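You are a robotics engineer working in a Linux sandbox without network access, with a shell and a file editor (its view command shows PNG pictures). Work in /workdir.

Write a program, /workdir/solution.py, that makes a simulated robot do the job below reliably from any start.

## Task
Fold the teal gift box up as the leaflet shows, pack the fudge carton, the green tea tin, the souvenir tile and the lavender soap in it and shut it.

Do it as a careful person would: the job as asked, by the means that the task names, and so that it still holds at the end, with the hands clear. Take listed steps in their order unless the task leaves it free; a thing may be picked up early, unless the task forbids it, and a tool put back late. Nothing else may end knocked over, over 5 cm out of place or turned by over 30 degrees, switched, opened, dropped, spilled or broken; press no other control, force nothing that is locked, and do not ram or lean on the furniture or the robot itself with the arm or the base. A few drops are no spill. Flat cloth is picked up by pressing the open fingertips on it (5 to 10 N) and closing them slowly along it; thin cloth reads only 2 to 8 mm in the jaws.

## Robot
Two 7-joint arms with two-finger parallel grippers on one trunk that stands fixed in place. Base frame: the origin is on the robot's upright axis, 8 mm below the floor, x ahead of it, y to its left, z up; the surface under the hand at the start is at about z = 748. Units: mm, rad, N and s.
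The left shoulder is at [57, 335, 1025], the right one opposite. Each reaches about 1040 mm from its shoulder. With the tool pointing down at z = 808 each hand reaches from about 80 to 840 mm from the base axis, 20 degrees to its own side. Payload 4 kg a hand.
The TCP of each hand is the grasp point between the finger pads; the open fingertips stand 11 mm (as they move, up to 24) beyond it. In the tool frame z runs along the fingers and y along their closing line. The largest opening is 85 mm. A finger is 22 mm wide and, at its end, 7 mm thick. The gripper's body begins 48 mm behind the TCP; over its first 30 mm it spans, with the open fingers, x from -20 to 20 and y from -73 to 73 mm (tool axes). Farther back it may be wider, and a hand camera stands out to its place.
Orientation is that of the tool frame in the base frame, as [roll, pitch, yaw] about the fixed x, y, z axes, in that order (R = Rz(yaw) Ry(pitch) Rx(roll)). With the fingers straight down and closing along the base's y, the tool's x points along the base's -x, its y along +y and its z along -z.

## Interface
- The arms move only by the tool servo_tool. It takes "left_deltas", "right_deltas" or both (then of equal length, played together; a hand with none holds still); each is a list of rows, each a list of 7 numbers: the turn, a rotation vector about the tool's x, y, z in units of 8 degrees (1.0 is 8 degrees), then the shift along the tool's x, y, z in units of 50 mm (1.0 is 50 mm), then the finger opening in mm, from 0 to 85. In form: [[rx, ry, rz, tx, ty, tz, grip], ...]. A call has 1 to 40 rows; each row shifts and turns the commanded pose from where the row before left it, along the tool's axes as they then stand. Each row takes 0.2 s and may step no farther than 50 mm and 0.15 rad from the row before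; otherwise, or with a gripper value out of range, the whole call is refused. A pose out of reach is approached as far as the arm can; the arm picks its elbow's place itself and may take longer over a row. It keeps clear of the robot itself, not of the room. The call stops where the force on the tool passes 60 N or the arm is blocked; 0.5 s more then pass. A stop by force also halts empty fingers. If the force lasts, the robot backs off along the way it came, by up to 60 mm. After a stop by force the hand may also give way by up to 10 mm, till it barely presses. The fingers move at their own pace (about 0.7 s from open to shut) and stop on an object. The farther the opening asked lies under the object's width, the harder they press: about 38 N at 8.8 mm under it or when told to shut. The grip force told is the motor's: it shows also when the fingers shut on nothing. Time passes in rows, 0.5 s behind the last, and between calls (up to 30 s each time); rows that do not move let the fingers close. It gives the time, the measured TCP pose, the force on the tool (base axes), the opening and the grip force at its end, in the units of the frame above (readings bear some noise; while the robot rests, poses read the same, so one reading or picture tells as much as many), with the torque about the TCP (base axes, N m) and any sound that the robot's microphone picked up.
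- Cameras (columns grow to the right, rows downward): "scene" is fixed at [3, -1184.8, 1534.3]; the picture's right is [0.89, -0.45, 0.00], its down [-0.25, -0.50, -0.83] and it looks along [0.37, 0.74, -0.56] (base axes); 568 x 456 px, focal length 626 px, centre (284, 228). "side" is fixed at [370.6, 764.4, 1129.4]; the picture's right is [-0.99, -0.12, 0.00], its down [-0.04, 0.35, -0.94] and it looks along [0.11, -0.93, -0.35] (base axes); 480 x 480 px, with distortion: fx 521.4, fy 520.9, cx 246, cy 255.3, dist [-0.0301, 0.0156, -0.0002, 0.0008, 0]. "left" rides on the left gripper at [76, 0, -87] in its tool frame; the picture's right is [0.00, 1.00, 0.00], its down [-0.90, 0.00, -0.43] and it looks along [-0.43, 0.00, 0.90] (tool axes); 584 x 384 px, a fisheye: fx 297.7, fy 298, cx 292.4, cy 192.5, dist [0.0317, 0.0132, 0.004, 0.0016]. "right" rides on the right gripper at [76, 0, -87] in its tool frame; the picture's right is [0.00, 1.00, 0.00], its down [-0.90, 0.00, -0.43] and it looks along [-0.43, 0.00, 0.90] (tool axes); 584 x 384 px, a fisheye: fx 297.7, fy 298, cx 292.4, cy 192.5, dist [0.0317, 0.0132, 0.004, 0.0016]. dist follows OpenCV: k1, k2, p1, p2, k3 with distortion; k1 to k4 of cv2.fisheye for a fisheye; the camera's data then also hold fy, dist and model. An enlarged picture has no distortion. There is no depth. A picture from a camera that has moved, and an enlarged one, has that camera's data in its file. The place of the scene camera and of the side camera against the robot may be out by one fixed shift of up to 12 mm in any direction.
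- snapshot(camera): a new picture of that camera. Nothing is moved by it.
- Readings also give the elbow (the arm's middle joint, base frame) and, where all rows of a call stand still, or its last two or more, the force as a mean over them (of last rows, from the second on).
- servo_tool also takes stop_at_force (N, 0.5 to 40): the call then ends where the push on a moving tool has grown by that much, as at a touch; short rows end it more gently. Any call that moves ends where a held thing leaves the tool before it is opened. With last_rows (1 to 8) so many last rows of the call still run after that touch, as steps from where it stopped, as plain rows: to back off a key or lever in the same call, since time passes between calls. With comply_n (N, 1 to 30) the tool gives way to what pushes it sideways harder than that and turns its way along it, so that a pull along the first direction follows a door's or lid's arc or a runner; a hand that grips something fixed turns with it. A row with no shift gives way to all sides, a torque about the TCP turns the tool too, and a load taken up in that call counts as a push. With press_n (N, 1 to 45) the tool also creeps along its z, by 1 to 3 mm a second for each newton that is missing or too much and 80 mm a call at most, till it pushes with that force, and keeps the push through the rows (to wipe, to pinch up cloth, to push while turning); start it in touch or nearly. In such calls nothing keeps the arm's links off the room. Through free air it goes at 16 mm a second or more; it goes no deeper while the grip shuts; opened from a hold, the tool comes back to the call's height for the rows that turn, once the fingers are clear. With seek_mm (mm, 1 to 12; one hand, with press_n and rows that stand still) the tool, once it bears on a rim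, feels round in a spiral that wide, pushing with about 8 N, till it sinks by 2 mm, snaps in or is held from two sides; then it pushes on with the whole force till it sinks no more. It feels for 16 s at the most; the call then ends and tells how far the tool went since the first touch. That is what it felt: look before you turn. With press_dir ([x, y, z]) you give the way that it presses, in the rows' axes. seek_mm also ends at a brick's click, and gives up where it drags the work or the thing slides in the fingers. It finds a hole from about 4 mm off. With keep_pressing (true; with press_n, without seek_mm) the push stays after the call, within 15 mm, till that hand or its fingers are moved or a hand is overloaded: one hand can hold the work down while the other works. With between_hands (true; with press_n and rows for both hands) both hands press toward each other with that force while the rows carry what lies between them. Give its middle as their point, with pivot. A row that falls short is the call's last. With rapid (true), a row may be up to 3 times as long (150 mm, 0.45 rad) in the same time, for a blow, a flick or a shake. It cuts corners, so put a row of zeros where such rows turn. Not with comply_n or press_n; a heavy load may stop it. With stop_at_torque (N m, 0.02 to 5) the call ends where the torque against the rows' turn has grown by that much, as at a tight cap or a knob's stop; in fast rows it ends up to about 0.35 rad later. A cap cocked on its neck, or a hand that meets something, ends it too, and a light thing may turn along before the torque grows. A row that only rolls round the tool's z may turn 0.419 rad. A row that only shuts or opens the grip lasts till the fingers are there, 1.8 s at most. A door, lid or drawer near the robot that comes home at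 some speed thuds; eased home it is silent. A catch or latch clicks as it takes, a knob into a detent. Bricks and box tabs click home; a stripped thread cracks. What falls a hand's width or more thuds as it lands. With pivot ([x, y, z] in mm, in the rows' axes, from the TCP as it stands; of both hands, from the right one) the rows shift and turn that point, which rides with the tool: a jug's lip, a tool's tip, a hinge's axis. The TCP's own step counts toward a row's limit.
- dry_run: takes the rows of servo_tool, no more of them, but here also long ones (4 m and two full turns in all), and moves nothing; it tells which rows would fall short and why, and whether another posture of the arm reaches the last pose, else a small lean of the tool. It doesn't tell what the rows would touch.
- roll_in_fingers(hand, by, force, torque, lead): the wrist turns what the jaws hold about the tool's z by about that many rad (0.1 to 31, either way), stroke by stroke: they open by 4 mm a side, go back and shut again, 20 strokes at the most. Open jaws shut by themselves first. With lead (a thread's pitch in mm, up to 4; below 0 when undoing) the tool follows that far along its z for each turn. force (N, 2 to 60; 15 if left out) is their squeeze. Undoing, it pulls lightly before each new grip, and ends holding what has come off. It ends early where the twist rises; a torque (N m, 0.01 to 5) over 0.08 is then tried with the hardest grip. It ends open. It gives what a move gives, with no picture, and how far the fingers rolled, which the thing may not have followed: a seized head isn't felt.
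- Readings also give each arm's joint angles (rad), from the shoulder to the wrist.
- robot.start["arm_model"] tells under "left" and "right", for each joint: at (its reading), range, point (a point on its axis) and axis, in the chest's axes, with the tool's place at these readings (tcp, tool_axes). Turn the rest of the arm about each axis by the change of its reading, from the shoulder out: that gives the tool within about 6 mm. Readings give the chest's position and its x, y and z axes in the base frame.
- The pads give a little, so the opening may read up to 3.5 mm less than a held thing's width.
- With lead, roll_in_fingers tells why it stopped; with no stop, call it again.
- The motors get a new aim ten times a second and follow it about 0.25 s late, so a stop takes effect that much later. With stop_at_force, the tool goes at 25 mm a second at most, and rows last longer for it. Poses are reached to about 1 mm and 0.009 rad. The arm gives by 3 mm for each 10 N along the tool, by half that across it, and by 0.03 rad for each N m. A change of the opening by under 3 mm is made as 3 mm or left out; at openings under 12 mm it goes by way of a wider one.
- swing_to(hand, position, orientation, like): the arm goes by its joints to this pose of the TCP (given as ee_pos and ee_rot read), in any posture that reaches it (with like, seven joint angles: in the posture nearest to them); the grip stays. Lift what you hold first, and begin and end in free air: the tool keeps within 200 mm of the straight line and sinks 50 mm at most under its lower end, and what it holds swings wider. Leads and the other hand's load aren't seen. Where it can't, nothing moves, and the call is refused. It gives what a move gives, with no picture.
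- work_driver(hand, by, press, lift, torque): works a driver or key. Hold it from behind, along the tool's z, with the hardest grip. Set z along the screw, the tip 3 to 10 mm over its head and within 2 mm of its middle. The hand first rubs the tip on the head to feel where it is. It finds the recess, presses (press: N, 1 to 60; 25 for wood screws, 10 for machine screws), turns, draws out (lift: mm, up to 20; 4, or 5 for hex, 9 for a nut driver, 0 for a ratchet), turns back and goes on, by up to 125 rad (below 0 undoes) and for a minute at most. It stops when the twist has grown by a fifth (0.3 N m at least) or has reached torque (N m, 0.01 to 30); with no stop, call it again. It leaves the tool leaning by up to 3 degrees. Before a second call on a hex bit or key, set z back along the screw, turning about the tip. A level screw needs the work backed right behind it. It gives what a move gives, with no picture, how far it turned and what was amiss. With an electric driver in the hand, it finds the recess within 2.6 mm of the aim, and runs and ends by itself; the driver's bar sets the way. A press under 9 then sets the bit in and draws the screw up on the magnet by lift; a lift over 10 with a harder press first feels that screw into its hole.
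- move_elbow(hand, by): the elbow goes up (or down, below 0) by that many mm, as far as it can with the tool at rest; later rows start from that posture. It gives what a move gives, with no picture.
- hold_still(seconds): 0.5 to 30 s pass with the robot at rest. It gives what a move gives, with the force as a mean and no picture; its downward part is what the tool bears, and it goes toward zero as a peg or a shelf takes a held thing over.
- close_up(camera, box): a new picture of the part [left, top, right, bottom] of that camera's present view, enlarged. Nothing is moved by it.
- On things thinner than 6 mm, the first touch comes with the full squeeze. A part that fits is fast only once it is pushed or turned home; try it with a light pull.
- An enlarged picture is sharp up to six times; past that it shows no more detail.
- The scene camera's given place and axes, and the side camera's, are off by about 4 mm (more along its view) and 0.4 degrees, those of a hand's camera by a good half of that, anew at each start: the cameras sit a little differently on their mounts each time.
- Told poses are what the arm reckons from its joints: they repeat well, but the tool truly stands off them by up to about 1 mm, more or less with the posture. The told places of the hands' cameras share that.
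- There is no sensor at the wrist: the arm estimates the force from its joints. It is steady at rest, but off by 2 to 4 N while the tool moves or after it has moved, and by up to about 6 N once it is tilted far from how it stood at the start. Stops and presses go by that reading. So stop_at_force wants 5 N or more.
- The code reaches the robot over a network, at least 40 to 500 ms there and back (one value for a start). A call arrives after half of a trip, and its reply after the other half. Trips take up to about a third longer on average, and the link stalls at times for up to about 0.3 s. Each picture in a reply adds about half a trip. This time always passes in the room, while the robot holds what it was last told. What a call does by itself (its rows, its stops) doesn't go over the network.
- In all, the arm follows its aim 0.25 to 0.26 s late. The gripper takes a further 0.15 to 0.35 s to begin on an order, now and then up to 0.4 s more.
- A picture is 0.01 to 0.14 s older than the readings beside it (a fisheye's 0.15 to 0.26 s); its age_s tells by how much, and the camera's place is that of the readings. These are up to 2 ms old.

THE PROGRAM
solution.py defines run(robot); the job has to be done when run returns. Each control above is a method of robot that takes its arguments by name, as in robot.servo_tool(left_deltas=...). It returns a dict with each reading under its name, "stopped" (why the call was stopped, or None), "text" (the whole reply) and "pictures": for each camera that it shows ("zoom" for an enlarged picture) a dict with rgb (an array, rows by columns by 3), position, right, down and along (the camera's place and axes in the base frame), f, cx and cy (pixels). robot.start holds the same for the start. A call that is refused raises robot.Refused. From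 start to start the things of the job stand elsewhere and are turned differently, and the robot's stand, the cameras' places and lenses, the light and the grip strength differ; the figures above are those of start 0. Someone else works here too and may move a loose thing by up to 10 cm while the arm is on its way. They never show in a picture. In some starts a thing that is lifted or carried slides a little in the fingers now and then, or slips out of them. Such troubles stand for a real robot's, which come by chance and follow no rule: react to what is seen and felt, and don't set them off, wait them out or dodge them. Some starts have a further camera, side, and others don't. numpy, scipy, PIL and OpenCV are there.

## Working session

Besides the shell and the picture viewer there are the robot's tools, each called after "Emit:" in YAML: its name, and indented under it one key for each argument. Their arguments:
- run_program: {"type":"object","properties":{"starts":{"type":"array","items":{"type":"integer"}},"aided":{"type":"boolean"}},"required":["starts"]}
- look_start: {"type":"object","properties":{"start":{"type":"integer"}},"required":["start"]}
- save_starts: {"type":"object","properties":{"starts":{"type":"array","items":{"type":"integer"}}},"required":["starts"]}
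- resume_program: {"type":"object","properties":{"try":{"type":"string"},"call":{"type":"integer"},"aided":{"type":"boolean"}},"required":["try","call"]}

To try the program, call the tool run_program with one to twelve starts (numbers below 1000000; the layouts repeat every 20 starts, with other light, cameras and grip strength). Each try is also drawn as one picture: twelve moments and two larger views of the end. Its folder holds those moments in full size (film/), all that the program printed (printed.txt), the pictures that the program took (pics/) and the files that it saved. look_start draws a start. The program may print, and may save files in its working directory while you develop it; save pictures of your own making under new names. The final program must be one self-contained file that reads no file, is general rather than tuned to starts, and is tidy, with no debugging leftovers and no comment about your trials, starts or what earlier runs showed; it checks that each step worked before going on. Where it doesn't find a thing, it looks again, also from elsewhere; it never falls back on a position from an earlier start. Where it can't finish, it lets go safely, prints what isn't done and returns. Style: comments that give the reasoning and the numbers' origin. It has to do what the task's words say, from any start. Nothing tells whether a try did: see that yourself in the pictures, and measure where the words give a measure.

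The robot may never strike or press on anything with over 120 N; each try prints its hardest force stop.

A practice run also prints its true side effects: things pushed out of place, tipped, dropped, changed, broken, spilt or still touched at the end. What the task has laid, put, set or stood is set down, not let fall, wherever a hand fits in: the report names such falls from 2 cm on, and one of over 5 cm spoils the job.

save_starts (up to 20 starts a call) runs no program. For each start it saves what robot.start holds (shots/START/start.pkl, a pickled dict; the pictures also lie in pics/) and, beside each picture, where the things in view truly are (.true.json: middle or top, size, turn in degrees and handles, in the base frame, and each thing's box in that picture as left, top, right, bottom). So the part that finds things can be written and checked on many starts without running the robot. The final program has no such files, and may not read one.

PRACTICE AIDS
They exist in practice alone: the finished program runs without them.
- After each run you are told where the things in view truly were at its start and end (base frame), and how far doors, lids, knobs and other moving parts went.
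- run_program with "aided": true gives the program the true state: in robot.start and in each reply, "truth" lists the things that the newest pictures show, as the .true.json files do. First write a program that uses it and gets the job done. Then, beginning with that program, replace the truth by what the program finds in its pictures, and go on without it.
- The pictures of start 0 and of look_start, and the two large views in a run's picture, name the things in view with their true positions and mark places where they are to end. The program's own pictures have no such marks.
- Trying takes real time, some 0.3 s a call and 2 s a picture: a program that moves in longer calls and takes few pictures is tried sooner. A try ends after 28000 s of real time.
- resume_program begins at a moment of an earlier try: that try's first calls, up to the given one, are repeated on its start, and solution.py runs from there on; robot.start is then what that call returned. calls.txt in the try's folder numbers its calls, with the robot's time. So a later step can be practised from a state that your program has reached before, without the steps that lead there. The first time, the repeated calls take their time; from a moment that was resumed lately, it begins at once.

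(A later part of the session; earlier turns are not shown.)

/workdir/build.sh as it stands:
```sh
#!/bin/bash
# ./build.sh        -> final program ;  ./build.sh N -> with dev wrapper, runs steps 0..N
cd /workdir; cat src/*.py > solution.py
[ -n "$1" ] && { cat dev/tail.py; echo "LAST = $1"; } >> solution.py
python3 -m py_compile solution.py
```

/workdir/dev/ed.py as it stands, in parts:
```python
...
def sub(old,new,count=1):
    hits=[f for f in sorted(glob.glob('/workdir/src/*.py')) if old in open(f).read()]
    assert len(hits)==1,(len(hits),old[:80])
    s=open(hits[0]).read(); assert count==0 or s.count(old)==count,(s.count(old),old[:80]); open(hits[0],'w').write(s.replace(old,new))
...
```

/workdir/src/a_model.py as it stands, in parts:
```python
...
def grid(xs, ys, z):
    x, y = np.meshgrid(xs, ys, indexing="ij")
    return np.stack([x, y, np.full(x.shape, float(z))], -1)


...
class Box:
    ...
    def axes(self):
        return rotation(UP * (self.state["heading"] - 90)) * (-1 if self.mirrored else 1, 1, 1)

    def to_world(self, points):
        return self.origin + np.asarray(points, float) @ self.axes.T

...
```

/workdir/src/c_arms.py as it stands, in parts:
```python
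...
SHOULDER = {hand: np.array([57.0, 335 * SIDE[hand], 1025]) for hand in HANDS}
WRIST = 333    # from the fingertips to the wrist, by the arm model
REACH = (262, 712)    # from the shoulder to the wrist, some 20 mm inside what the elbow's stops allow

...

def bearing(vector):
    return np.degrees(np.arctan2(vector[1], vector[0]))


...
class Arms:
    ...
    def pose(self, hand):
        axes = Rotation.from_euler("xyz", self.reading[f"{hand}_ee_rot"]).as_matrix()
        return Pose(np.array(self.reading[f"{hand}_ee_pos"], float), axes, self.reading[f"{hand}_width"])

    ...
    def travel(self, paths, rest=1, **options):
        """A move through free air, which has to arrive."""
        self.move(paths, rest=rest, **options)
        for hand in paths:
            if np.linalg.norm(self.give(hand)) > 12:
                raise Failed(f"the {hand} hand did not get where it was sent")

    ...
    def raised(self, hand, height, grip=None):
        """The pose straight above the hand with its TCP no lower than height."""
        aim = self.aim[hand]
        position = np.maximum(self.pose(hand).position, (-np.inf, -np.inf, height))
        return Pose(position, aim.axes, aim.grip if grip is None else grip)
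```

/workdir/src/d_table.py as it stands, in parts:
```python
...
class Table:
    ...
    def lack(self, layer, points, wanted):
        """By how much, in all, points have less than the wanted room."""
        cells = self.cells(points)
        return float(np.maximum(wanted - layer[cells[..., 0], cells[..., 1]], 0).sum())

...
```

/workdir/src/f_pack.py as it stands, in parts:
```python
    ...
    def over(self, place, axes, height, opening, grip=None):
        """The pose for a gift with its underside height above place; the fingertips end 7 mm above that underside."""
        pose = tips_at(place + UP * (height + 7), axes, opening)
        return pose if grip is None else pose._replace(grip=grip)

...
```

```bash
cd /workdir && cat src/e_job.py
```

```text
# ---------------------------------------------------------------------------------------------------- the job

CAMERA = np.array([76.0, 0, -98])    # a hand's camera, from the middle of its open fingertips
ELBOW_UP = [-0.1, 0.35, -0.4, 1.5, 0.15, 1.3, 2.1]    # from this posture the wrist can turn through all that is asked
SEEN = 0.66    # a gift's print matches by 0.7 or more, anything else by less than this
PLACE = {"x": 15, "y": 15, "heading": 5}    # how far the box may have crept between two looks


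class Job:
    def __init__(self, robot):
        self.arms = Arms(robot)
        self.gifts = list_gifts()
        self.box = self.table = None
        self.front, self.back = HANDS    # the hand at the box's front wall and the hand at its lid

    def steps(self):
        return [
            ("finding the blank and the gifts", self.survey),
            ("laying the blank ready", self.lay_ready),
            ("folding up the sides", self.fold_sides),
            ("folding in the front ears", self.fold_front_ears),
            ("folding up the front wall", self.fold_front_wall),
            ("rolling the inner wall in", self.lock_inner_wall),
            ("folding in the back ears", self.fold_back_ears),
            ("folding up the back wall and the lid's wings and flap", self.fold_lid),
            ("packing the gifts", self.pack),
            ("shutting the lid", self.shut),
        ]

    def at(self, point, axes, opening=0.0, offset=np.zeros(3), grip=None):
        """The pose that has the fingertips' middle, or the tool point offset from it, at a point of the box frame."""
        turned = self.box.axes @ axes * (1, -1 if self.box.mirrored else 1, 1)
        pose = tips_at(self.box.to_world(point - axes @ offset), turned, opening)
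        return pose if grip is None else pose._replace(grip=grip)

    def viewpoint(self, x, y, camera, height=270, tilt=15):
        """The pose with the camera over a point of the box frame; tilted, it sees some way past that point."""
        return self.at((x, y, height), attitude(camera, camera + 180, tilt), 85, CAMERA)

    def look(self, hand, view, panels=None):
        """Finds the box anew, with the angles of these panels, each given with the angles that it may have."""
        self.arms.travel({hand: [view]}, rest=2)
        return self.locate([self.arms.picture(hand)], panels or {})

    def locate(self, pictures, panels):
        box = self.box
        for name, angles in panels.items():
            box = max((box.varied({name: angle}) for angle in angles), key=lambda each: agreement(each, pictures))
        box, matched = fit_box(box, pictures, {**PLACE, **dict.fromkeys(panels, 5)})
        if matched < 25:
            raise Failed("the box is not to be seen where it was")
        self.box = box
        return pictures[0]

    # ------------------------------------------------------------------------------------------ getting ready

    def survey(self):
        """Looks over the table from both hands, turned two ways, and from two more if something is missing."""
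        arms, table = self.arms, 745.0
        earlier = [Picture(arms.robot.start["pictures"][hand], arms.mounts[hand]) for hand in HANDS]
        pictures = []
        for count, (x, y, camera) in enumerate([(470, 270, -140), (500, 240, 0), (560, 420, -60), (600, 200, 45)]):
            poses = {hand: tips_at((x, y * SIDE[hand], table + 290), attitude(camera * SIDE[hand]), 85) for hand in HANDS}
            if count == 0:
                for hand in sorted(HANDS, key=lambda each: abs(arms.pose(each).position[1])):
                    arms.swing(hand, poses[hand], ELBOW_UP)
            arms.travel({hand: [pose] for hand, pose in poses.items()}, rest=2)
            pictures += [arms.picture(hand) for hand in HANDS]
            blank = find_blank(pictures, table) if count else None
            if blank is None:
                continue
            self.box, _ = fit_box(blank, pictures, {**PLACE, "z": 15}, mounts=[arms.mounts[hand] for hand in HANDS])
            if all([gift.place is not None or self.spot(gift, earlier + pictures) for gift in self.gifts]):
                self.table = Table(earlier + pictures, self.box, self.gifts)
                self.front, self.back = HANDS[::-1] if self.box.mirrored else HANDS
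                return
        missing = [gift.name for gift in self.gifts if gift.place is None] if self.box else ["blank"]
        raise Failed("not found: the " + ", the ".join(missing))

    def spot(self, gift, pictures):
        """Searches all that these pictures show well for a gift."""
        results = []
        for picture in reversed(pictures):
            ahead = picture.position + picture.axes[:, 2] * 150
            results.append(gift.search(picture, (*ahead[:2], self.box.state["z"]), 380))
            if results[-1][0] > 0.8:
                break
        score, place, turn = max(results, key=lambda result: result[0])
        if score > SEEN:
            gift.place, gift.turn = place, turn
        return score > SEEN

    def lay_ready(self):
        """Sets aside gifts that are in the way and slides the blank to the work place."""
        target = self.table.work_place(self.box, self.gifts)
        for _ in range(3):
            for gift in self.gifts:
                if in_the_way(gift.corners(), self.box, target):
                    self.set_aside(gift, target)
            self.measure_blank()
            self.slide(target)
            self.measure_blank(calibrate=True)
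            off = self.box.to_world(grid([0], (-150, 300), 0)) - target.to_world(grid([0], (-150, 300), 0))
            if np.abs(off[..., :2]).max() < 15:
                return
        raise Failed("the blank does not slide")

    def measure_blank(self, calibrate=False):
        """Seen from two opposite sides, the blank also tells how the cameras sit on the hands."""
        views = [((20, -110, 0), (20, 240, 0))] * calibrate + [((-20, -70, 180), (-20, 200, 180))]
        pictures = []
        for front, back in views:
            self.arms.travel({self.front: [self.viewpoint(*front)], self.back: [self.viewpoint(*back)]}, rest=2)
            pictures += [self.arms.picture(hand) for hand in HANDS]
        blank = find_blank(pictures[-2:], self.box.state["z"])
        if blank is None:
            raise Failed("the blank is not to be seen")
        self.box, _ = fit_box(blank, pictures, PLACE, mounts=[self.arms.mounts[hand] for hand in HANDS] * calibrate)
        return pictures

    def slide(self, target):
        """One hand on the base and one on the lid: the pads hold on card twice as well as card does on wood."""
        arms, start = self.arms, self.box

        def fingers(z):
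            return {hand: [self.at((0, y, z), attitude(180))] for hand, y in ((self.front, -40), (self.back, 230))}

        arms.travel(fingers(20))
        # Aimed 7 mm too deep, the fingertips surely land on the card, and so measure the table's height.
        arms.move(fingers(CARD - 7), step=4, rest=2)
        table = np.mean([arms.tips(hand)[2] for hand in HANDS]) - CARD
        if min(arms.give(hand)[2] for hand in HANDS) < 1.5:
            raise Failed("the table is not at the height that the cameras gave")
        paths = {hand: [] for hand in HANDS}
        for share in np.linspace(0, 1, 6):
            self.box = part_way(start, target, share).varied({"z": table})
            for hand, poses in fingers(CARD - 6).items():
                paths[hand] += poses
        arms.move(paths, step=10, rest=2)
        arms.move(fingers(40), step=15)

    # ------------------------------------------------------------------------------------------ the tray

    def hold_base(self, x, y, lean, depth):
        """The back hand presses the base down with some 30 N, leaning out of the other hand's way."""
        axes = attitude(-90, 90, lean)
        self.arms.travel({self.back: [self.at((x, y, z), axes, 40) for z in (40, 18)]}, rest=0)
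        self.arms.move({self.back: [self.at((x, y, -depth), axes, 40)]}, step=4)
        if self.arms.give(self.back)[2] < 8:
            raise Failed("the hand that holds the base found nothing to press on")

    def release_base(self):
        self.arms.move({self.back: [self.arms.raised(self.back, self.box.state["z"] + 55, 50)]}, step=10)

    def fold_sides(self):
        for sx in (-1, 1):
            name, outward = f"{END[sx]} side", 90 - 90 * sx
            self.arms.travel({self.front: [self.viewpoint(50 * sx, -120, outward)]}, rest=0)
            self.hold_base(-25 * sx, 35, 36, 8)
            self.locate([self.arms.picture(self.front)], {})
            for push in (13, 16, 19):
                if self.box.state[name] > 12 or self.pry_side(sx, push):
                    self.overfold_side(sx)
                self.look(self.front, self.viewpoint(25 * sx, -120, outward), {name: range(0, 101, 10)})
                if self.box.state[name] > 80:
                    break
            else:
                raise Failed(f"the {name} does not stay up")
            self.release_base()

    def side_finger(self, sx, out, z):
        """The side of the shut fingertips, out mm outside a side's crease."""
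        return self.at((sx * (HALF_X + out), 0, z), attitude(90 - 90 * sx), offset=FINGER_SIDE)

    def braced(self, held, sx, by):
        return held._replace(position=held.position + self.box.axes[:, 0] * sx * by)

    def pry_side(self, sx, push):
        """No finger fits under the flat card: it pushes on the cut edge with some 16 N and lifts it by friction.

        The holding hand leans against that push, which is more than the table's friction bears.
        """
        arms, held = self.arms, self.arms.aim[self.back]
        finger = functools.partial(self.side_finger, sx)

        def edge(z):
            return finger(np.sqrt(WALL ** 2 - z ** 2) - push, z)

        arms.travel({self.front: [finger(63, 70), finger(63, 10)]}, rest=0)
        arms.move({self.front: [finger(61, -1.5), finger(WALL, -2), edge(-3)],
                   self.back: [held, held, self.braced(held, sx, push / 2)]}, step=4)
        arms.move({self.front: [edge(z) for z in (3, 8, 13, 19)]}, step=2)
        caught = arms.give(self.front) @ self.box.axes[:, 0] * sx > 4
        if caught:
            arms.move({self.front: [edge(27), edge(35)]}, step=4)
        arms.move({self.front: [finger(46, 38), finger(64, 30)], self.back: [held]}, step=10)
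        return caught

    def overfold_side(self, sx):
        arms, held = self.arms, self.arms.aim[self.back]
        finger = functools.partial(self.side_finger, sx)

        def face(angle):
            return finger(42 * cos(angle) - sin(angle), CARD / 2 + 42 * sin(angle) + cos(angle))

        rise = [finger(*point) for point in ((64, 5), (47, 5), (42, 16), (35, 24), (22, 32), (0, 35))]
        arms.move({self.front: rise + [face(110), face(130)], self.back: [held, self.braced(held, sx, 3)]}, step=7)
        arms.move({self.front: [face(145), face(159)]}, step=4)
        arms.wait(8)
        arms.move({self.front: [face(140), face(115), finger(10, 42), finger(20, 80)], self.back: [held]}, step=14)

    def fold_ear(self, hand, sx, sy):
        """Sweeps the shut fingers round an ear's upright crease, from outside the side to inside the box."""
        axes = attitude(180, 90, 15 if sy > 0 else 0)    # at the back it leans away from the holding hand

        def finger(angle, z=26):
            along, across = np.array([-sx * sin(angle), sy * cos(angle), 0]), np.array([sx * cos(angle), sy * sin(angle), 0])
            thickness = np.abs(across) @ (11, 12, 0) + CARD / 2
            return self.at((sx * HALF_X, sy * 83.3, z) + 42 * along + thickness * across, axes)

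        self.arms.travel({hand: [finger(-40, 90), finger(-40)]}, rest=0)
        self.arms.move({hand: [finger(angle) for angle in np.linspace(-40, 150, 14)]}, step=16)
        self.arms.wait(6)
        self.arms.move({hand: [finger(130), finger(105), finger(80), finger(70), finger(70, 80)]}, step=20)
        self.box.state[f"{END[sx]} {'back' if sy > 0 else 'front'} ear"] = 85

    def straighten_side(self, sx):
        """Folding an ear leans its side out by a few degrees, enough to jam the inner wall: push it back."""
        def finger(x, z):
            return self.at((sx * x, -60, z), attitude(180))

        self.arms.move({self.front: [finger(130, 80), finger(125, 35), finger(112, 35)]})
        self.arms.move({self.front: [finger(100, 35)]}, step=4)
        self.arms.move({self.front: [finger(120, 35), finger(120, 90)]}, step=20)

    def fold_front_ears(self):
        self.hold_base(0, 55, 42, 3)
        for sx in (1, -1):
            self.look(self.front, self.viewpoint(0, -120, 180))
            self.fold_ear(self.front, sx, -1)
            self.straighten_side(sx)

    def fold_front_wall(self):
        """Lifts the inner wall's edge as a side's, bends it over, then takes it and draws the front wall up by it."""
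        arms, hand = self.arms, self.front

        def finger(out, z):
            return self.at((0, -HALF_Y - out, z), attitude(-90), offset=FINGER_SIDE)

        def pinch(wall, inner, opening, along=42):
            point = (0, -HALF_Y - WALL * cos(wall) - along * cos(inner), CARD / 2 + WALL * sin(wall) + along * sin(inner))
            return self.at(point, attitude(180, -90, 90 - inner), opening)

        self.look(hand, self.viewpoint(0, -190, -90, tilt=0))
        arms.travel({hand: [finger(125, 60), finger(125, 10)]}, rest=0)
        arms.move({hand: [finger(121, -1.5), finger(115, -2), finger(109, -3), finger(108, 12)]}, step=3)
        arc = ((105, 24), (100, 38), (93, 50), (83, 56), (72, 59), (62, 59), (54, 58))
        arms.move({hand: [finger(*point) for point in arc]}, step=5, rest=10)
        arms.move({hand: [finger(70, 72), finger(90, 80)]}, step=15)
        arms.travel({hand: [pinch(0, 55, 50, 85), pinch(0, 55, 50)]}, step=25, rest=0)
        if not 1.5 < arms.set_grip(hand, 0) < 8:
            raise Failed("the inner wall did not come up")
        arms.move({hand: [pinch(wall, 55 + 0.6 * wall, 0) for wall in range(10, 91, 10)]}, step=12, rest=20)
        arms.move({hand: [pinch(wall, 55 + 0.6 * wall, 0) for wall in (80, 70, 60, 50)]}, step=15)
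        arms.set_grip(hand, 50)
        arms.move({hand: [pinch(50, 85, 60, 80)]})
        self.box.state.update({"front wall": 48, "wall top": 34})

    def wall_grip(self, opening, z=18, tilt=0.0, inward=0.0):
        """The fingers astride the finished front wall, which is 9.6 mm thick, with the box tilted about its foot."""
        y = 4.7 + inward
        point = (0, -88 + y * cos(tilt) - z * sin(tilt), y * sin(tilt) + z * cos(tilt))
        return self.at(point, attitude(180, -90, tilt), max(opening, 9.6), grip=opening)

    def lock_inner_wall(self):
        """One finger stands the front wall up while the other rolls the inner wall over the ears and down."""
        arms, hand = self.arms, self.front

        def astride(out, z, lean, opening, grip=None):
            outer_tip = np.array([0, -HALF_Y - out, z])
            return self.at(outer_tip + opening / 2 * np.array([0, cos(lean), sin(lean)]), attitude(180, -90, lean),
                           opening, grip=grip)

        walls = {"front wall": range(30, 91, 10), "wall top": range(20, 91, 10)}
        self.look(hand, self.viewpoint(0, -140, 180), walls)
        arms.travel({hand: [astride(120, 90, 30, 60), astride(115, 28, 50, 60)]}, rest=0)
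        arms.move({hand: [astride(40, 31, 50, 60)]}, step=10)
        arms.move({hand: [astride(3, 31, 50, 60), astride(3, 35, 25, 50), astride(2, 33, 0, 40)]}, step=6, turn=4)
        for z, opening in ((27, 35), (22, 30), (18, 24)):
            arms.move({hand: [astride(1.5, z, 0, opening)]}, step=2)
        # The tabs now drag on the base. Squeezed at its very foot, the inner wall rides up and they slide on.
        arms.move({hand: [astride(2.5, 19, 0, 32)]})
        arms.move({hand: [astride(2.5, 9, 0, 32)]}, step=3)
        arms.move({hand: [astride(1.5, 9, 0, 22, grip=0)]}, rest=5)
        # Rocking the hand shifts the inner pad against the outer one, which works the tabs down into their slots.
        clicks = 0
        for _ in range(3):
            arms.move({hand: [astride(1.5, 10, 8, 14, grip=0), astride(1.5, 10, -6, 9.6, grip=0)]}, turn=3, rest=1)
            clicks += arms.reading["text"].count("click")
            if clicks >= 2:
                break
        arms.move({hand: [self.wall_grip(0, 10)]}, turn=3)
        arms.set_grip(hand, 25)
        arms.move({hand: [self.wall_grip(25, 75)]})
        self.box.state.update({"front wall": 90, "wall top": 86, "inner wall": 94})
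        self.look(hand, self.viewpoint(0, -110, 180), {"front wall": range(40, 91, 10)})
        if self.box.state["front wall"] < 78:
            raise Failed("the tabs did not go into their slots")
        # 20 N on the wall's top seats the tabs.
        arms.travel({hand: [self.wall_grip(0, 70, inward=1)]})
        arms.move({hand: [self.wall_grip(0, 49, inward=2), self.wall_grip(0, 68)]}, step=5)

    def hold_front_wall(self):
        self.arms.travel({self.front: [self.wall_grip(45, 90), self.wall_grip(45, 75), self.wall_grip(45)]}, step=25)
        if not 7 < self.arms.set_grip(self.front, 0) < 14:
            raise Failed("the front wall is not between the fingers")

    def release_front_wall(self):
        self.arms.set_grip(self.front, 35)
        self.arms.move({self.front: [self.wall_grip(35, 90)]})

    def fold_back_ears(self):
        self.hold_front_wall()
        self.release_base()
        self.arms.travel({self.back: [self.at((0, 110, 110), attitude(-90, 90, 42), 50)]}, rest=0)
        self.look(self.back, self.viewpoint(0, 130, 180))
        for sx in (1, -1):
            self.fold_ear(self.back, sx, 1)
        self.look(self.back, self.viewpoint(0, 130, 180))

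    # ------------------------------------------------------------------------------------------ the lid

    def lid_grip(self, slope, opening, beyond=-16, flap=0.0):
        """The fingers along the flap, their tips beyond mm past its crease, with back wall and lid at one slope."""
        length = WALL + LID
        point = (0, HALF_Y + length * cos(slope) + beyond * cos(slope + flap),
                 CARD / 2 + length * sin(slope) + beyond * sin(slope + flap))
        return self.at(point, attitude(180, 90, 90 - slope - flap), opening)

    def fold_lid(self):
        self.raise_lid()
        self.release_front_wall()
        for sx in (-1, 1):
            self.fold_wing(sx)
        self.look(self.front, self.viewpoint(0, -130, 180))
        self.hold_front_wall()
        self.fold_flap()
        self.stand_lid()
        self.release_front_wall()

    def raise_lid(self):
        """Tipping the box forward lifts the lid's end off the table, so that the other hand can take it."""
        arms = self.arms
        arms.travel({self.back: [self.at((0, 300, 150), attitude(180, 90, 40), 70), self.lid_grip(18, 70, 70)]}, rest=0)
        arms.move({self.front: [self.wall_grip(0, tilt=14)]}, turn=3.5)
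        arms.move({self.back: [self.lid_grip(18, 70, -8)]}, step=20)
        arms.move({self.front: [self.wall_grip(0, 15)]}, turn=3.5)
        arms.move({self.back: [self.lid_grip(18, 0)]}, rest=4)
        if not 1.5 < arms.pose(self.back).grip < 8:
            raise Failed("the lid is not between the fingers")
        arms.move({self.back: [self.lid_grip(slope, 0) for slope in range(26, 91, 8)]}, step=35, turn=8.5)
        self.box.state.update({"back wall": 85, "lid": 8})

    def fold_wing(self, sx):
        """The fingers hook behind the wing's edge, draw it forward and then push it over against the lid."""
        arms, hand = self.arms, self.front

        def finger(out, ahead, hook=25, lean=36.5 - 3.5 * sx, z=165):
            towards = -90 + sx * hook
            return self.at((sx * (87 + out), HALF_Y - ahead, z), attitude(towards + 90 * sx, towards, lean),
                           offset=FINGER_SIDE)

        def face(angle):
            return finger(34 * cos(angle), 34 * sin(angle), 0, np.interp(angle, (90, 150), (42, 55)), 155)

        arms.travel({hand: [finger(40, 130, 10, 30, 150), finger(66, 40), finger(62, -14)]}, rest=0)
        arms.move({hand: [finger(36, -14), finger(34, 0), finger(30, 15), finger(18, 27, 15, 40), face(90), face(120),
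                          face(145), face(165)]}, step=6)
        arms.wait(7)
        arms.move({hand: [face(145), face(120), face(90), finger(20, 45, 0, 40, 155), finger(20, 130, 0, 30, 150)]},
                  step=15)
        self.box.state[f"{END[sx]} wing"] = 96

    def fold_flap(self):
        """The hand turns the flap over while it lowers the lid, since it cannot lean forward over the other hand."""
        arms, hand = self.arms, self.back
        arms.move({hand: [self.lid_grip(slope, 0) for slope in (82, 74, 66, 58, 54)]}, step=35, turn=8.5)
        arms.set_grip(hand, 24)
        arms.move({hand: [self.lid_grip(54, 24, 14)]}, step=15)
        if not 1.5 < arms.set_grip(hand, 0) < 8:
            raise Failed("the flap is not between the fingers")
        arms.move({hand: [self.lid_grip(54 - 34 * share, 0, 14, 108 * share) for share in np.linspace(0.1, 1, 10)]})
        arms.wait(5)
        arms.move({hand: [self.lid_grip(20 + 32 * share, 0, 14, 108 - 48 * share) for share in np.linspace(0.2, 1, 5)]})
        arms.set_grip(hand, 40)
        arms.move({hand: [self.lid_grip(52, 40, 75, 60)]})
        self.box.state["flap"] = 56

    def stand_lid(self):
        """Sets the back wall's crease, so that the lid stands open by itself."""
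        def finger(slope, along=185):
            point = (0, HALF_Y + along * cos(slope) + 14 * sin(slope), CARD / 2 + along * sin(slope) - 14 * cos(slope))
            return self.at(point, attitude(180, 90, np.interp(slope, (20, 90), (75, 45))))

        arms, hand = self.arms, self.back
        arms.travel({hand: [self.at((0, 350, 190), attitude(180, 90, 30)), finger(20, 270), finger(20)]}, rest=0)
        arms.move({hand: [finger(slope) for slope in range(30, 101, 10)]})
        arms.wait(6)
        arms.move({hand: [finger(85), finger(70), finger(55), finger(35, 230), finger(30, 310)]})
        self.box.state.update({"back wall": 45, "lid": 12})
```

```bash
cd /workdir && cat src/f_pack.py dev/tail.py; cat dev/ed.py; cat tmp/mont.py
```

```text
    # ------------------------------------------------------------------------------------------ the gifts

    def over(self, place, axes, height, opening, grip=None):
        """The pose for a gift with its underside height above place; the fingertips end 7 mm above that underside."""
        pose = tips_at(place + UP * (height + 7), axes, opening)
        return pose if grip is None else pose._replace(grip=grip)

    def choose_grip(self, gift, hand):
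        """Of the ways to take a gift, the one that best clears its neighbours and suits the wrist."""
        outward = (gift.place - SHOULDER[hand])[:2]
        # Too far from the shoulder or too near, the hand leans to keep the wrist within reach, also when lifted.
        distance = np.linalg.norm(outward)
        lean = np.degrees((distance - np.clip(distance, REACH[0], REACH[1] - 15)) / WRIST)
        options = []
        for camera in gift.turn + np.arange(0, 360, gift.grip_period):
            twist = wrap(camera - bearing(outward)) * SIDE[hand]
            if abs(twist) > 135:
                continue
            flat = attitude(camera)
            fingers = gift.place + grid((-11, 0, 11), np.array([-1, 1]) * (gift.width / 2 + 15), 0) @ flat.T
            body = gift.place + np.array([(90, 0, 0), (75, 45, 0), (75, -45, 0), (0, 65, 0), (0, -65, 0)]) @ flat.T
            cost = abs(twist + 35) / 15 + abs(lean * sin(twist)) * 2 + self.table.lack(self.table.headroom, body, 30) / 2
            cost += sum(np.maximum(12 - other.gap(fingers), 0).sum() for other in self.gifts if other is not gift)
            options.append((cost, camera))
        return attitude(min(options)[1], bearing(-outward), lean)

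    def sight(self, gift, hand, radius):
        """Looks for a gift near where it was. Gives how far off it is, or None."""
        picture = self.arms.picture(hand)
        score, place, turn = gift.search(picture, (*gift.place[:2], self.box.state["z"]), radius)
        if score < SEEN:
            return None
        off = np.linalg.norm(place - gift.place) + abs(wrap(turn - gift.turn, gift.grip_period))
        gift.place, gift.turn = place, turn
        return off

    def take(self, gift, hand):
        """Grips a gift, looking again from close above in case it has been moved. Gives the tool's axes."""
        arms = self.arms
        for _ in range(5):
            axes = self.choose_grip(gift, hand)
            heights = max(130, arms.tips(hand)[2] - gift.place[2] - 30), 130
            arms.travel({hand: [self.over(gift.place, axes, height, 85) for height in heights]}, rest=2)
            if self.sight(gift, hand, 130) is None:
                self.search_again(gift, hand)
                continue
            axes = self.choose_grip(gift, hand)
            arms.travel({hand: [self.over(gift.place, axes, 80, 85), self.over(gift.place, axes, 40, 85)]}, rest=2)
            off = self.sight(gift, hand, 30)
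            if off is None or off > 15:
                continue
            axes = self.choose_grip(gift, hand)
            arms.travel({hand: [self.over(gift.place, axes, 30, gift.width, gift.width + 16)]})
            arms.move({hand: [self.over(gift.place, axes, 0, gift.width, gift.width + 16)]}, step=8, rest=1)
            # 3 mm under its width is a squeeze of about 23 N: firm, but light enough for the carton.
            if arms.give(hand)[2] < 4 and abs(arms.set_grip(hand, gift.width - 3) - gift.width) < 4:
                if arms.reading[f"{hand}_finger_force"] > 5:
                    return axes
            arms.set_grip(hand, gift.width + 16)
            arms.move({hand: [self.over(gift.place, axes, 50, gift.width + 16)]})
        raise Failed(f"the {gift.name} could not be picked up")

    def search_again(self, gift, hand):
        for x, y, camera in ((gift.place[0] - 30, abs(gift.place[1]), 0), (470, 300, -120), (560, 430, -45)):
            point = (min(x, 620), max(y, 200) * SIDE[hand], self.box.state["z"] + 300)
            self.arms.travel({hand: [tips_at(point, attitude(camera * SIDE[hand]), 85)]}, rest=2)
            if self.spot(gift, [self.arms.picture(hand)]):
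                return
        raise Failed(f"the {gift.name} is not to be found")

    def set_down(self, gift, hand, place, axes):
        """Lowers a gift until it stands at place, and lets go of it with the fingers only just open."""
        arms, grip = self.arms, self.arms.aim[hand].grip
        arms.move({hand: [self.over(place, axes, 26, gift.width, grip)]}, step=20, carrying=True)
        arms.move({hand: [self.over(place, axes, -1, gift.width, grip)]}, step=4, carrying=True, stop_at_force=9)
        arms.set_grip(hand, gift.width + 7)
        arms.move({hand: [self.over(place, axes, 90, gift.width, gift.width + 7)]}, step=25)

    def stand_by(self, hand):
        """Takes a hand up and out to its own side."""
        height = self.box.state["z"] + 300
        aside = tips_at((430, 380 * SIDE[hand], height), attitude(0), 85)
        self.arms.travel({hand: [self.arms.raised(hand, height - 100), aside]}, rest=0)

    def set_aside(self, gift, work_place):
        for _ in range(3):
            hand, other = HANDS if gift.place[1] > 0 else HANDS[::-1]
            if np.linalg.norm((self.arms.pose(other).position - gift.place)[:2]) < 350:
                self.stand_by(other)
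            axes = self.take(gift, hand)
            others = [each for each in self.gifts if each is not gift]
            spot = self.table.spare_place(gift, hand, others, self.box, work_place)
            spot = np.array([*spot[:2], self.box.state["z"]])
            way = [self.over(place, axes, 32, gift.width, gift.width - 3) for place in (gift.place, spot)]
            try:
                self.arms.travel({hand: way}, step=25, carrying=True)
                self.set_down(gift, hand, spot, axes)
                gift.place = spot
                return
            except Dropped:
                gift.place = np.array([*self.arms.tips(hand)[:2], self.box.state["z"]])
        raise Failed(f"the {gift.name} keeps slipping")

    def pack(self):
        self.stand_by(self.back)
        lid = {"back wall": range(20, 71, 5), "lid": range(0, 31, 5), "flap": range(30, 71, 10)}
        self.look(self.front, self.viewpoint(0, -60, 180, 330), lid)
        for gift in self.gifts:
            for _ in range(3):
                hand, other = HANDS if gift.place[1] > 0 else HANDS[::-1]
                if abs(self.arms.pose(other).position[1]) < 330:
                    self.stand_by(other)
                try:
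                    self.stow(gift, hand)
                    break
                except Dropped:
                    gift.place = np.array([*self.arms.tips(hand)[:2], self.box.state["z"]])
        self.stand_by(self.back)
        picture = self.look(self.front, self.viewpoint(0, -60, 180, 330), lid)
        for gift in self.gifts:
            if gift.search(picture, self.box.to_world((0, 0, CARD)), 70)[0] < SEEN:
                raise Failed(f"the {gift.name} is not in the box")

    def stow(self, gift, hand):
        """Carries a gift into the box, no higher than it must, since it may slip."""
        arms = self.arms
        if self.choose_grip(gift, hand)[2, 2] > -cos(2):
            self.set_aside(gift, self.box)
        axes = self.take(gift, hand)

        def carried(place, axes, height):
            return self.over(place, axes, height, gift.width, gift.width - 3)

        def berthed():
            return attitude(self.box.state["heading"] + (180 if hand == self.back else 0))

        x, y, _ = self.box.to_box(gift.place)
        if y < -140:
            way = [(np.clip(x, -100, 100), -160, 0)]
        else:
            # Round the open lid, on a side where there is table under the gift.
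            sx = min((np.sign(x), -np.sign(x)) if y > 330 else [np.sign(x)], key=lambda each: self.table.lack(
                self.table.room, self.box.to_world(grid([170 * each], (90, 200, 330), 0)), 40))
            way = [(170 * sx, 400, 0)] * int(y > 330) + [(170 * sx, 95, 0)]
        way = self.box.to_world(way)
        arms.move({hand: [carried(gift.place, axes, 32)]}, step=16, carrying=True)
        berth = self.box.to_world((*gift.berth, CARD))
        arms.travel({hand: [carried(place, berthed(), 32) for place in way]
                     + [carried(place, berthed(), 75) for place in (way[-1], berth)]}, step=30, rest=2, carrying=True)
        picture = arms.picture(hand)
        held = arms.tips(hand) - UP * 7
        score, place, _ = gift.search(picture, held, 25)
        if score > SEEN:
            berth[:2] -= (place - held)[:2]
        self.set_down(gift, hand, berth, berthed())
        gift.place, gift.turn = self.box.to_world((*gift.berth, CARD)), self.box.state["heading"]
        arms.travel({hand: [arms.raised(hand, self.box.state["z"] + (320 if hand == self.back else 160))]}, rest=0)

    # ------------------------------------------------------------------------------------------ shutting

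    def shut(self):
        """The back hand folds back wall and lid over between its fingers; the front hand tucks the flap in."""
        arms = self.arms

        def fingers(y, z, lean=35):
            return self.at((0, y, z), attitude(-90, -90, lean), 60, FINGER_SIDE)

        def on_flap(lid, droop):
            crease = np.array([HALF_Y - LID * cos(lid), WALL + CARD / 2 + LID * sin(lid)])
            return fingers(*(crease - 33 * np.array([cos(droop), sin(droop)])), 25)

        def astride(y, lean, z=30):
            return self.at((0, y - 42.5 * cos(lean), z + 42.5 * sin(lean)), attitude(180, 90, lean), 85)

        self.look(self.front, self.viewpoint(0, -190, -90, tilt=0))
        # The front hand first stands against the front wall, or the push from behind would slide the box.
        arms.travel({self.front: [fingers(-105, 100, 10), fingers(-100, 48), fingers(-89, 45)],
                     self.back: [astride(390, 30, 250), astride(360, 60, 80)]}, rest=0)
        arms.travel({self.back: [astride(300, 60)]}, rest=0)
        arms.move({self.back: [astride(130, 60)]}, step=15)
        arms.move({self.back: [astride(100, 57), astride(88, 55), astride(88, 42)]}, step=5, turn=3.5)
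        arms.travel({self.front: [fingers(-125, 50), fingers(-125, 125, 25), on_flap(25, 0)]}, rest=0)
        arms.move({self.front: [on_flap(25, droop) for droop in (30, 50, 70, 90)]}, step=6)
        arms.move({self.front: [on_flap(13.7, 90)], self.back: [astride(88, 31)]}, step=5)
        arms.move({self.back: [astride(88, 24)]}, turn=2.3)
        arms.move({self.front: [fingers(-100, 66, 25), fingers(-100, 110, 20), fingers(-55, 110, 10)]})
        arms.move({self.front: [fingers(-55, 58, 10)]}, step=6)
        arms.move({self.back: [astride(130, 24, 80), astride(200, 24, 150)]})
        arms.wait(6)
        arms.move({self.front: [fingers(-55, 90, 10)]}, step=15)
        self.box.state.update({"back wall": 89, "lid": 91, "flap": 88})
        self.stand_by(self.back)
        self.look(self.front, self.viewpoint(0, -190, -90, tilt=0), {"lid": range(40, 96, 5)})
        self.stand_by(self.front)

    def let_go(self):
        for hand in HANDS:
            self.arms.set_grip(hand, min(self.arms.pose(hand).grip + 20, 85))


def run(robot):
    job = Job(robot)
    steps = job.steps()
    for index, (_, step) in enumerate(steps):
        try:
            step()
        except (Failed, robot.Refused) as reason:
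            print(f"Stopped, because {reason}. Not done: " + "; ".join(name for name, _ in steps[index:]) + ".")
            job.let_go()
            return
    print("The box is folded, packed and shut.")

# ================= development wrapper (not part of the final program)
import builtins, sys, pickle, glob, traceback
np.set_printoptions(suppress=True, precision=1, linewidth=220)
def print(*a):
    if __name__ == 'lib': return builtins.print(*a)
    with open('log.txt', 'a') as f: builtins.print(*a, file=f)
DEV = dict(T={}, n=0, job=None, hist=[], pics=[], seen={})
def short(k): return ''.join(w[0] for w in k.split())
def tname(k):
    job = DEV['job']; m = job.box is not None and job.box.mirrored
    k = k.replace('teal gift box ', '').replace('lid wing', 'wing').replace('lid flap', 'flap')
    return k.replace('left', 'near' if m else 'far').replace('right', 'far' if m else 'near')
class Spy:
    def __init__(s, robot): s.r = robot; s.start = robot.start; s.Refused = robot.Refused; s.note(robot.start)
    def note(s, r):
        for t in r.get('truth') or []: DEV['T'][t['name']] = t
        for l in r.get('text', '').split('\n'):
            if l.startswith(('heard', 'stopped')) or 'reach' in l or 'limit' in l: print('   NOTE', l[:110])
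        return r
    def __getattr__(s, k):
        def call(**kw): DEV['n'] += 1; return s.note(getattr(s.r, k)(**kw))
        return call
def where():
    fs = [f for f in traceback.extract_stack() if hasattr(Job, f.name) and f.name not in ('look', 'locate', '__init__')]
    return f'{fs[-1].name}:{fs[-1].lineno}' if fs else ''
def boxerr(box):
    b = DEV['T'].get('teal gift box')
    if not b or box is None: return ''
    e = box.to_box([*b['centre'][:2], b['foot_top_z'][0]])
    return 'true(%.0f,%.0f,%.0f %.1f°%s)' % (*e, wrap(b['yaw'] + 90 - box.state['heading']), ' t%d' % b['tilt'] if b['tilt'] else '')
def angles():
    o = ''
    for k, v in sorted(DEV['T'].items()):
        if 'now' in v and abs(v['now'] - DEV['seen'].get(k, 0)) > 1.2: DEV['seen'][k] = v['now']; o += f" {short(tname(k)) if 'wing' not in k else tname(k)[0] + 'W'}={v['now']:.0f}"
    return o
_move = Arms.move
def move(self, paths, **kw):
    try: _move(self, paths, **kw)
    finally:
        box = DEV['job'].box; t = ''
        if __name__ == 'lib': self.robot.r.flush(where(), box)
        elif box is not None:
            for h in paths: t += ' %s %.0f,%.0f,%.0f g%.0f,%.0f,%.0f F%.0f,%.0f,%.0f w%.1f' % (h[0], *box.to_box(self.tips(h)), *(self.give(h) @ box.axes), *(np.array(self.reading[h + '_contact_force']) @ box.axes), self.pose(h).grip)
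            print(f"#{DEV['n']} {self.reading['time']:.0f}s {where()}{t} |{angles()} {boxerr(box)}".replace('-0,', '0,').replace('-0 ', '0 '))
Arms.move = move
_picture = Arms.picture
def picture(self, camera):
    p = _picture(self, camera); job = DEV['job']
    if __name__ != 'lib':
        pickle.dump(dict(data=p.data, mount=p.mount.copy(), where=where(), T=dict(DEV['T']), state=job.box and dict(job.box.state), cam=camera), open('p%03d.pkl' % DEV['n'], 'wb'))
    return p
Arms.picture = picture
_fit = fit_box
def fit_box(box, pictures, spreads, *a, **kw):
    b, n = _fit(box, pictures, spreads, *a, **kw)
    print(f"  FIT #{DEV['n']} {where()} n={n}", ' '.join(f'{short(k)}={b.state[k]:.1f}' for k in spreads), boxerr(b), angles(), *kw.get('mounts', ()))
    return b, n
_search = Gift.search
def search(self, picture, middle, radius):
    r = _search(self, picture, middle, radius); t = DEV['T'].get(self.name)
    if r[0] > .5 or radius < 200: print(f'  SEE {self.name} r{radius} {r[0]:.2f}', r[1], 'true', t and r[0] and np.array([*t['centre'][:2], t['foot_top_z'][0]]) - r[1])
    return r
Gift.search = search
def key(r): return (round(r['time'], 1), tuple(r['left_ee_pos']), tuple(r['right_ee_pos']))
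def run(robot):
    job = DEV['job'] = Job(Spy(robot)); first = 0; arms = job.arms
    if robot.start['time'] > 0:
        for f in sorted(glob.glob('/workdir/runs/*/steps.pkl'))[::-1]:
            v = [v for k, v in pickle.load(open(f, 'rb')) if k[1:] == key(robot.start)[1:] and abs(k[0] - robot.start['time']) < 4]
            if v:
                first, DEV['n'], aim, mounts, state, gifts, table, T = v[0]; DEV['T'] = {**T, **DEV['T']}
                arms.aim = {h: Pose(*p) for h, p in aim.items()}; arms.mounts.update(mounts)
                job.box = Box(0, 0, 0, state['heading']).varied(state); job.front, job.back = HANDS[::-1] if job.box.mirrored else HANDS
                for g, (p, t) in zip(job.gifts, gifts): g.place, g.turn = p, t
                job.table = Table.__new__(Table); job.table.__dict__.update(table); print('restored', f, first); break
        else: return print('no saved state')
    for i, (name, step) in enumerate(job.steps()):
        if i < first or i > LAST: continue
        print(f"== STEP {i} {name} after call {DEV['n']} t={arms.reading['time']:.0f}")
        try: step()
        except (Failed, robot.Refused) as e:
            print('FAILED', name, e)
            if __name__ != 'lib':
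                for c in ('scene', 'left', 'right'): arms.picture(c)
                print(angles(), arms.reading['left_joint angles'], arms.reading['right_joint angles'])
            return
        except Exception: return print('CRASH', traceback.format_exc())
        if __name__ == 'lib': continue
        DEV['hist'].append((key(arms.reading), (i + 1, DEV['n'], {h: tuple(p) for h, p in arms.aim.items()}, {k: v.copy() for k, v in arms.mounts.items()}, dict(job.box.state), [(g.place, g.turn) for g in job.gifts], job.table.__dict__, dict(DEV['T']))))
        pickle.dump(DEV['hist'], open('steps.pkl', 'wb'))
    print('DONE', f"t={arms.reading['time']:.0f} call {DEV['n']}")
import glob
def sub(old,new,count=1):
    hits=[f for f in sorted(glob.glob('/workdir/src/*.py')) if old in open(f).read()]
    assert len(hits)==1,(len(hits),old[:80])
    s=open(hits[0]).read(); assert count==0 or s.count(old)==count,(s.count(old),old[:80]); open(hits[0],'w').write(s.replace(old,new))
def method(name,new,indent='    '):
    """replace a whole def"""
    import re
    for f in sorted(glob.glob('/workdir/src/*.py')):
        s=open(f).read(); m=re.search(r'^'+indent+r'def '+name+r'\(.*?(?=^ {0,%d}\S|\Z)'%len(indent),s,re.S|re.M)
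        if m: open(f,'w').write(s[:m.start()]+(new.strip('\n')+('\n\n' if indent else '\n\n\n') if new else '')+s[m.end():]); return
    raise KeyError(name)
import sys
from PIL import Image, ImageDraw
import os
def mont(fs,out,cols=3,scale=1.0):
    ims=[Image.open(f).convert('RGB') for f in fs]
    ims=[i.resize((int(i.width*scale),int(i.height*scale)),Image.LANCZOS) for i in ims]
    w=max(i.width for i in ims);h=max(i.height for i in ims)
    rows=(len(ims)+cols-1)//cols
    W=Image.new('RGB',(w*cols,h*rows))
    for k,i in enumerate(ims):
        ImageDraw.Draw(i).text((3,3),os.path.basename(fs[k])[:-4],fill=(255,255,0))
        W.paste(i,((k%cols)*w,(k//cols)*h))
    W.save(out)
if __name__=='__main__':
    mont(sys.argv[4:],sys.argv[1],int(sys.argv[2]),float(sys.argv[3]))
```

```bash
cd /workdir && PYTHONPATH=dev python3 - <<'E'
from ed import *
sub('''def bearing(vector):''','''def within_reach(hand, pose):
    """A pose in free air, drawn in towards the shoulder as far as it must be."""
    wrist = pose.position - pose.axes[:, 2] * (WRIST - 24) - SHOULDER[hand]
    share = np.sqrt(REACH[1] ** 2 - wrist[2] ** 2) / np.linalg.norm(wrist[:2])
    return pose._replace(position=pose.position - wrist * (1, 1, 0) * max(1 - share, 0))


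def bearing(vector):''')
sub('''            arms.travel({hand: [self.over(gift.place, axes, height, 85) for height in heights]}, rest=2)
''','''            arms.travel({hand: [within_reach(hand, self.over(gift.place, axes, z, 85)) for z in heights]}, rest=2)
''')
sub('REACH = (262, 712)','REACH = (270, 712)')
sub('''            sx = min((np.sign(x), -np.sign(x)) if y > 330 else [np.sign(x)], key=lambda each: self.table.lack(
                self.table.room, self.box.to_world(grid([170 * each], (90, 200, 330), 0)), 40))
''','''            def trouble(sx):
                points = self.box.to_world(grid([170 * sx], (95, 200, 330), 0))
                too_far = np.linalg.norm((points[0, 0] - SHOULDER[hand])[:2]) > REACH[1] - 10
                return 1000 * too_far + self.table.lack(self.table.room, points, 40)

            sx = min((np.sign(x), -np.sign(x)), key=trouble)
''')
sub('''way = [(170 * sx, 400, 0)] * int(y > 330) + [(170 * sx, 95, 0)]''','''behind = [(x, 400, 0)] * int(y < 400) + [(170 * sx, 400, 0)]
            way = behind * int(y > 330 or sx * x < 0) + [(170 * sx, 95, 0)]''')
sub('''        arms.travel({hand: [arms.raised(hand, self.box.state["z"] + (320 if hand == self.back else 160))]}, rest=0)''',
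'''        clear = arms.raised(hand, self.box.state["z"] + (300 if hand == self.back else 160))
        arms.travel({hand: [within_reach(hand, clear)]}, rest=0)''')
E
./build.sh 9 && python3 dev/mock2.py 1 2 4 5 9 12 2>&1 | grep -v 'set_down.*box=.*foll' | tail -50
```

```text
######### 1
work place [490, -40, 86] park ['fudge carton']
DONE t=524 call 244
######### 2
work place [510, 120, -82] park ['souvenir tile', 'lavender soap']
   !! take:1117 leaf=0(right:pad)
   !! take:1122 leaf=0(right:pad)
   !! take:1127 leaf=0(right:pad)
   !! take:1128 leaf=0(right:pad)
   !! take:1130 leaf=0(right:pad)
   !! set_aside:1170 leaf=0(right:pad)
   !! raise_lid:1019 leaf=5(right:cam)
   !! raise_lid:1021 leaf=5(right:cam)
   !! raise_lid:1024 leaf=14(right:cam)
   !! stand_lid:1069 leaf=0(right:cam)
   !! stand_lid:1070 leaf=0(right:cam)
   !! shut:1259 leaf=0(right:cam)
   !! shut:1260 leaf=0(right:cam)
DONE t=541 call 254
######### 4
work place [500, 100, -78] park ['green tea tin']
   !! take:1128 leaf=11(left:inner)
   !! raise_lid:1019 leaf=0(right:foll)
   !! raise_lid:1021 leaf=0(right:coup)
   !! raise_lid:1024 leaf=0(right:cam)
   !! stand_lid:1069 leaf=0(right:coup)
   !! stand_lid:1070 leaf=0(right:cam)
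   !! stand_lid:1072 leaf=0(right:cam)
   !! take:1122 leaf=0(right:pad)
   !! take:1127 leaf=0(right:back)
   !! take:1128 leaf=0(right:back)
   !! take:1130 leaf=0(right:foll)
   !! stow:1225 leaf=0(right:foll)
   !! stow:1227 leaf=11(right:cam)
   !! shut:1259 leaf=0(right:cam)
   !! shut:1260 leaf=0(right:foll)
DONE t=513 call 243
######### 5
work place [500, 40, -86] park ['green tea tin', 'souvenir tile']
DONE t=533 call 253
######### 9
work place [510, 100, -86] park ['souvenir tile']
DONE t=516 call 243
######### 12
work place [430, -10, 86] park ['fudge carton', 'green tea tin']
   !! take:1128 joint=5.4(right:q4)
   !! take:1130 joint=5.4(right:q4)
   !! stow:1227 joint=5.6(right:q4)
DONE t=540 call 254
```

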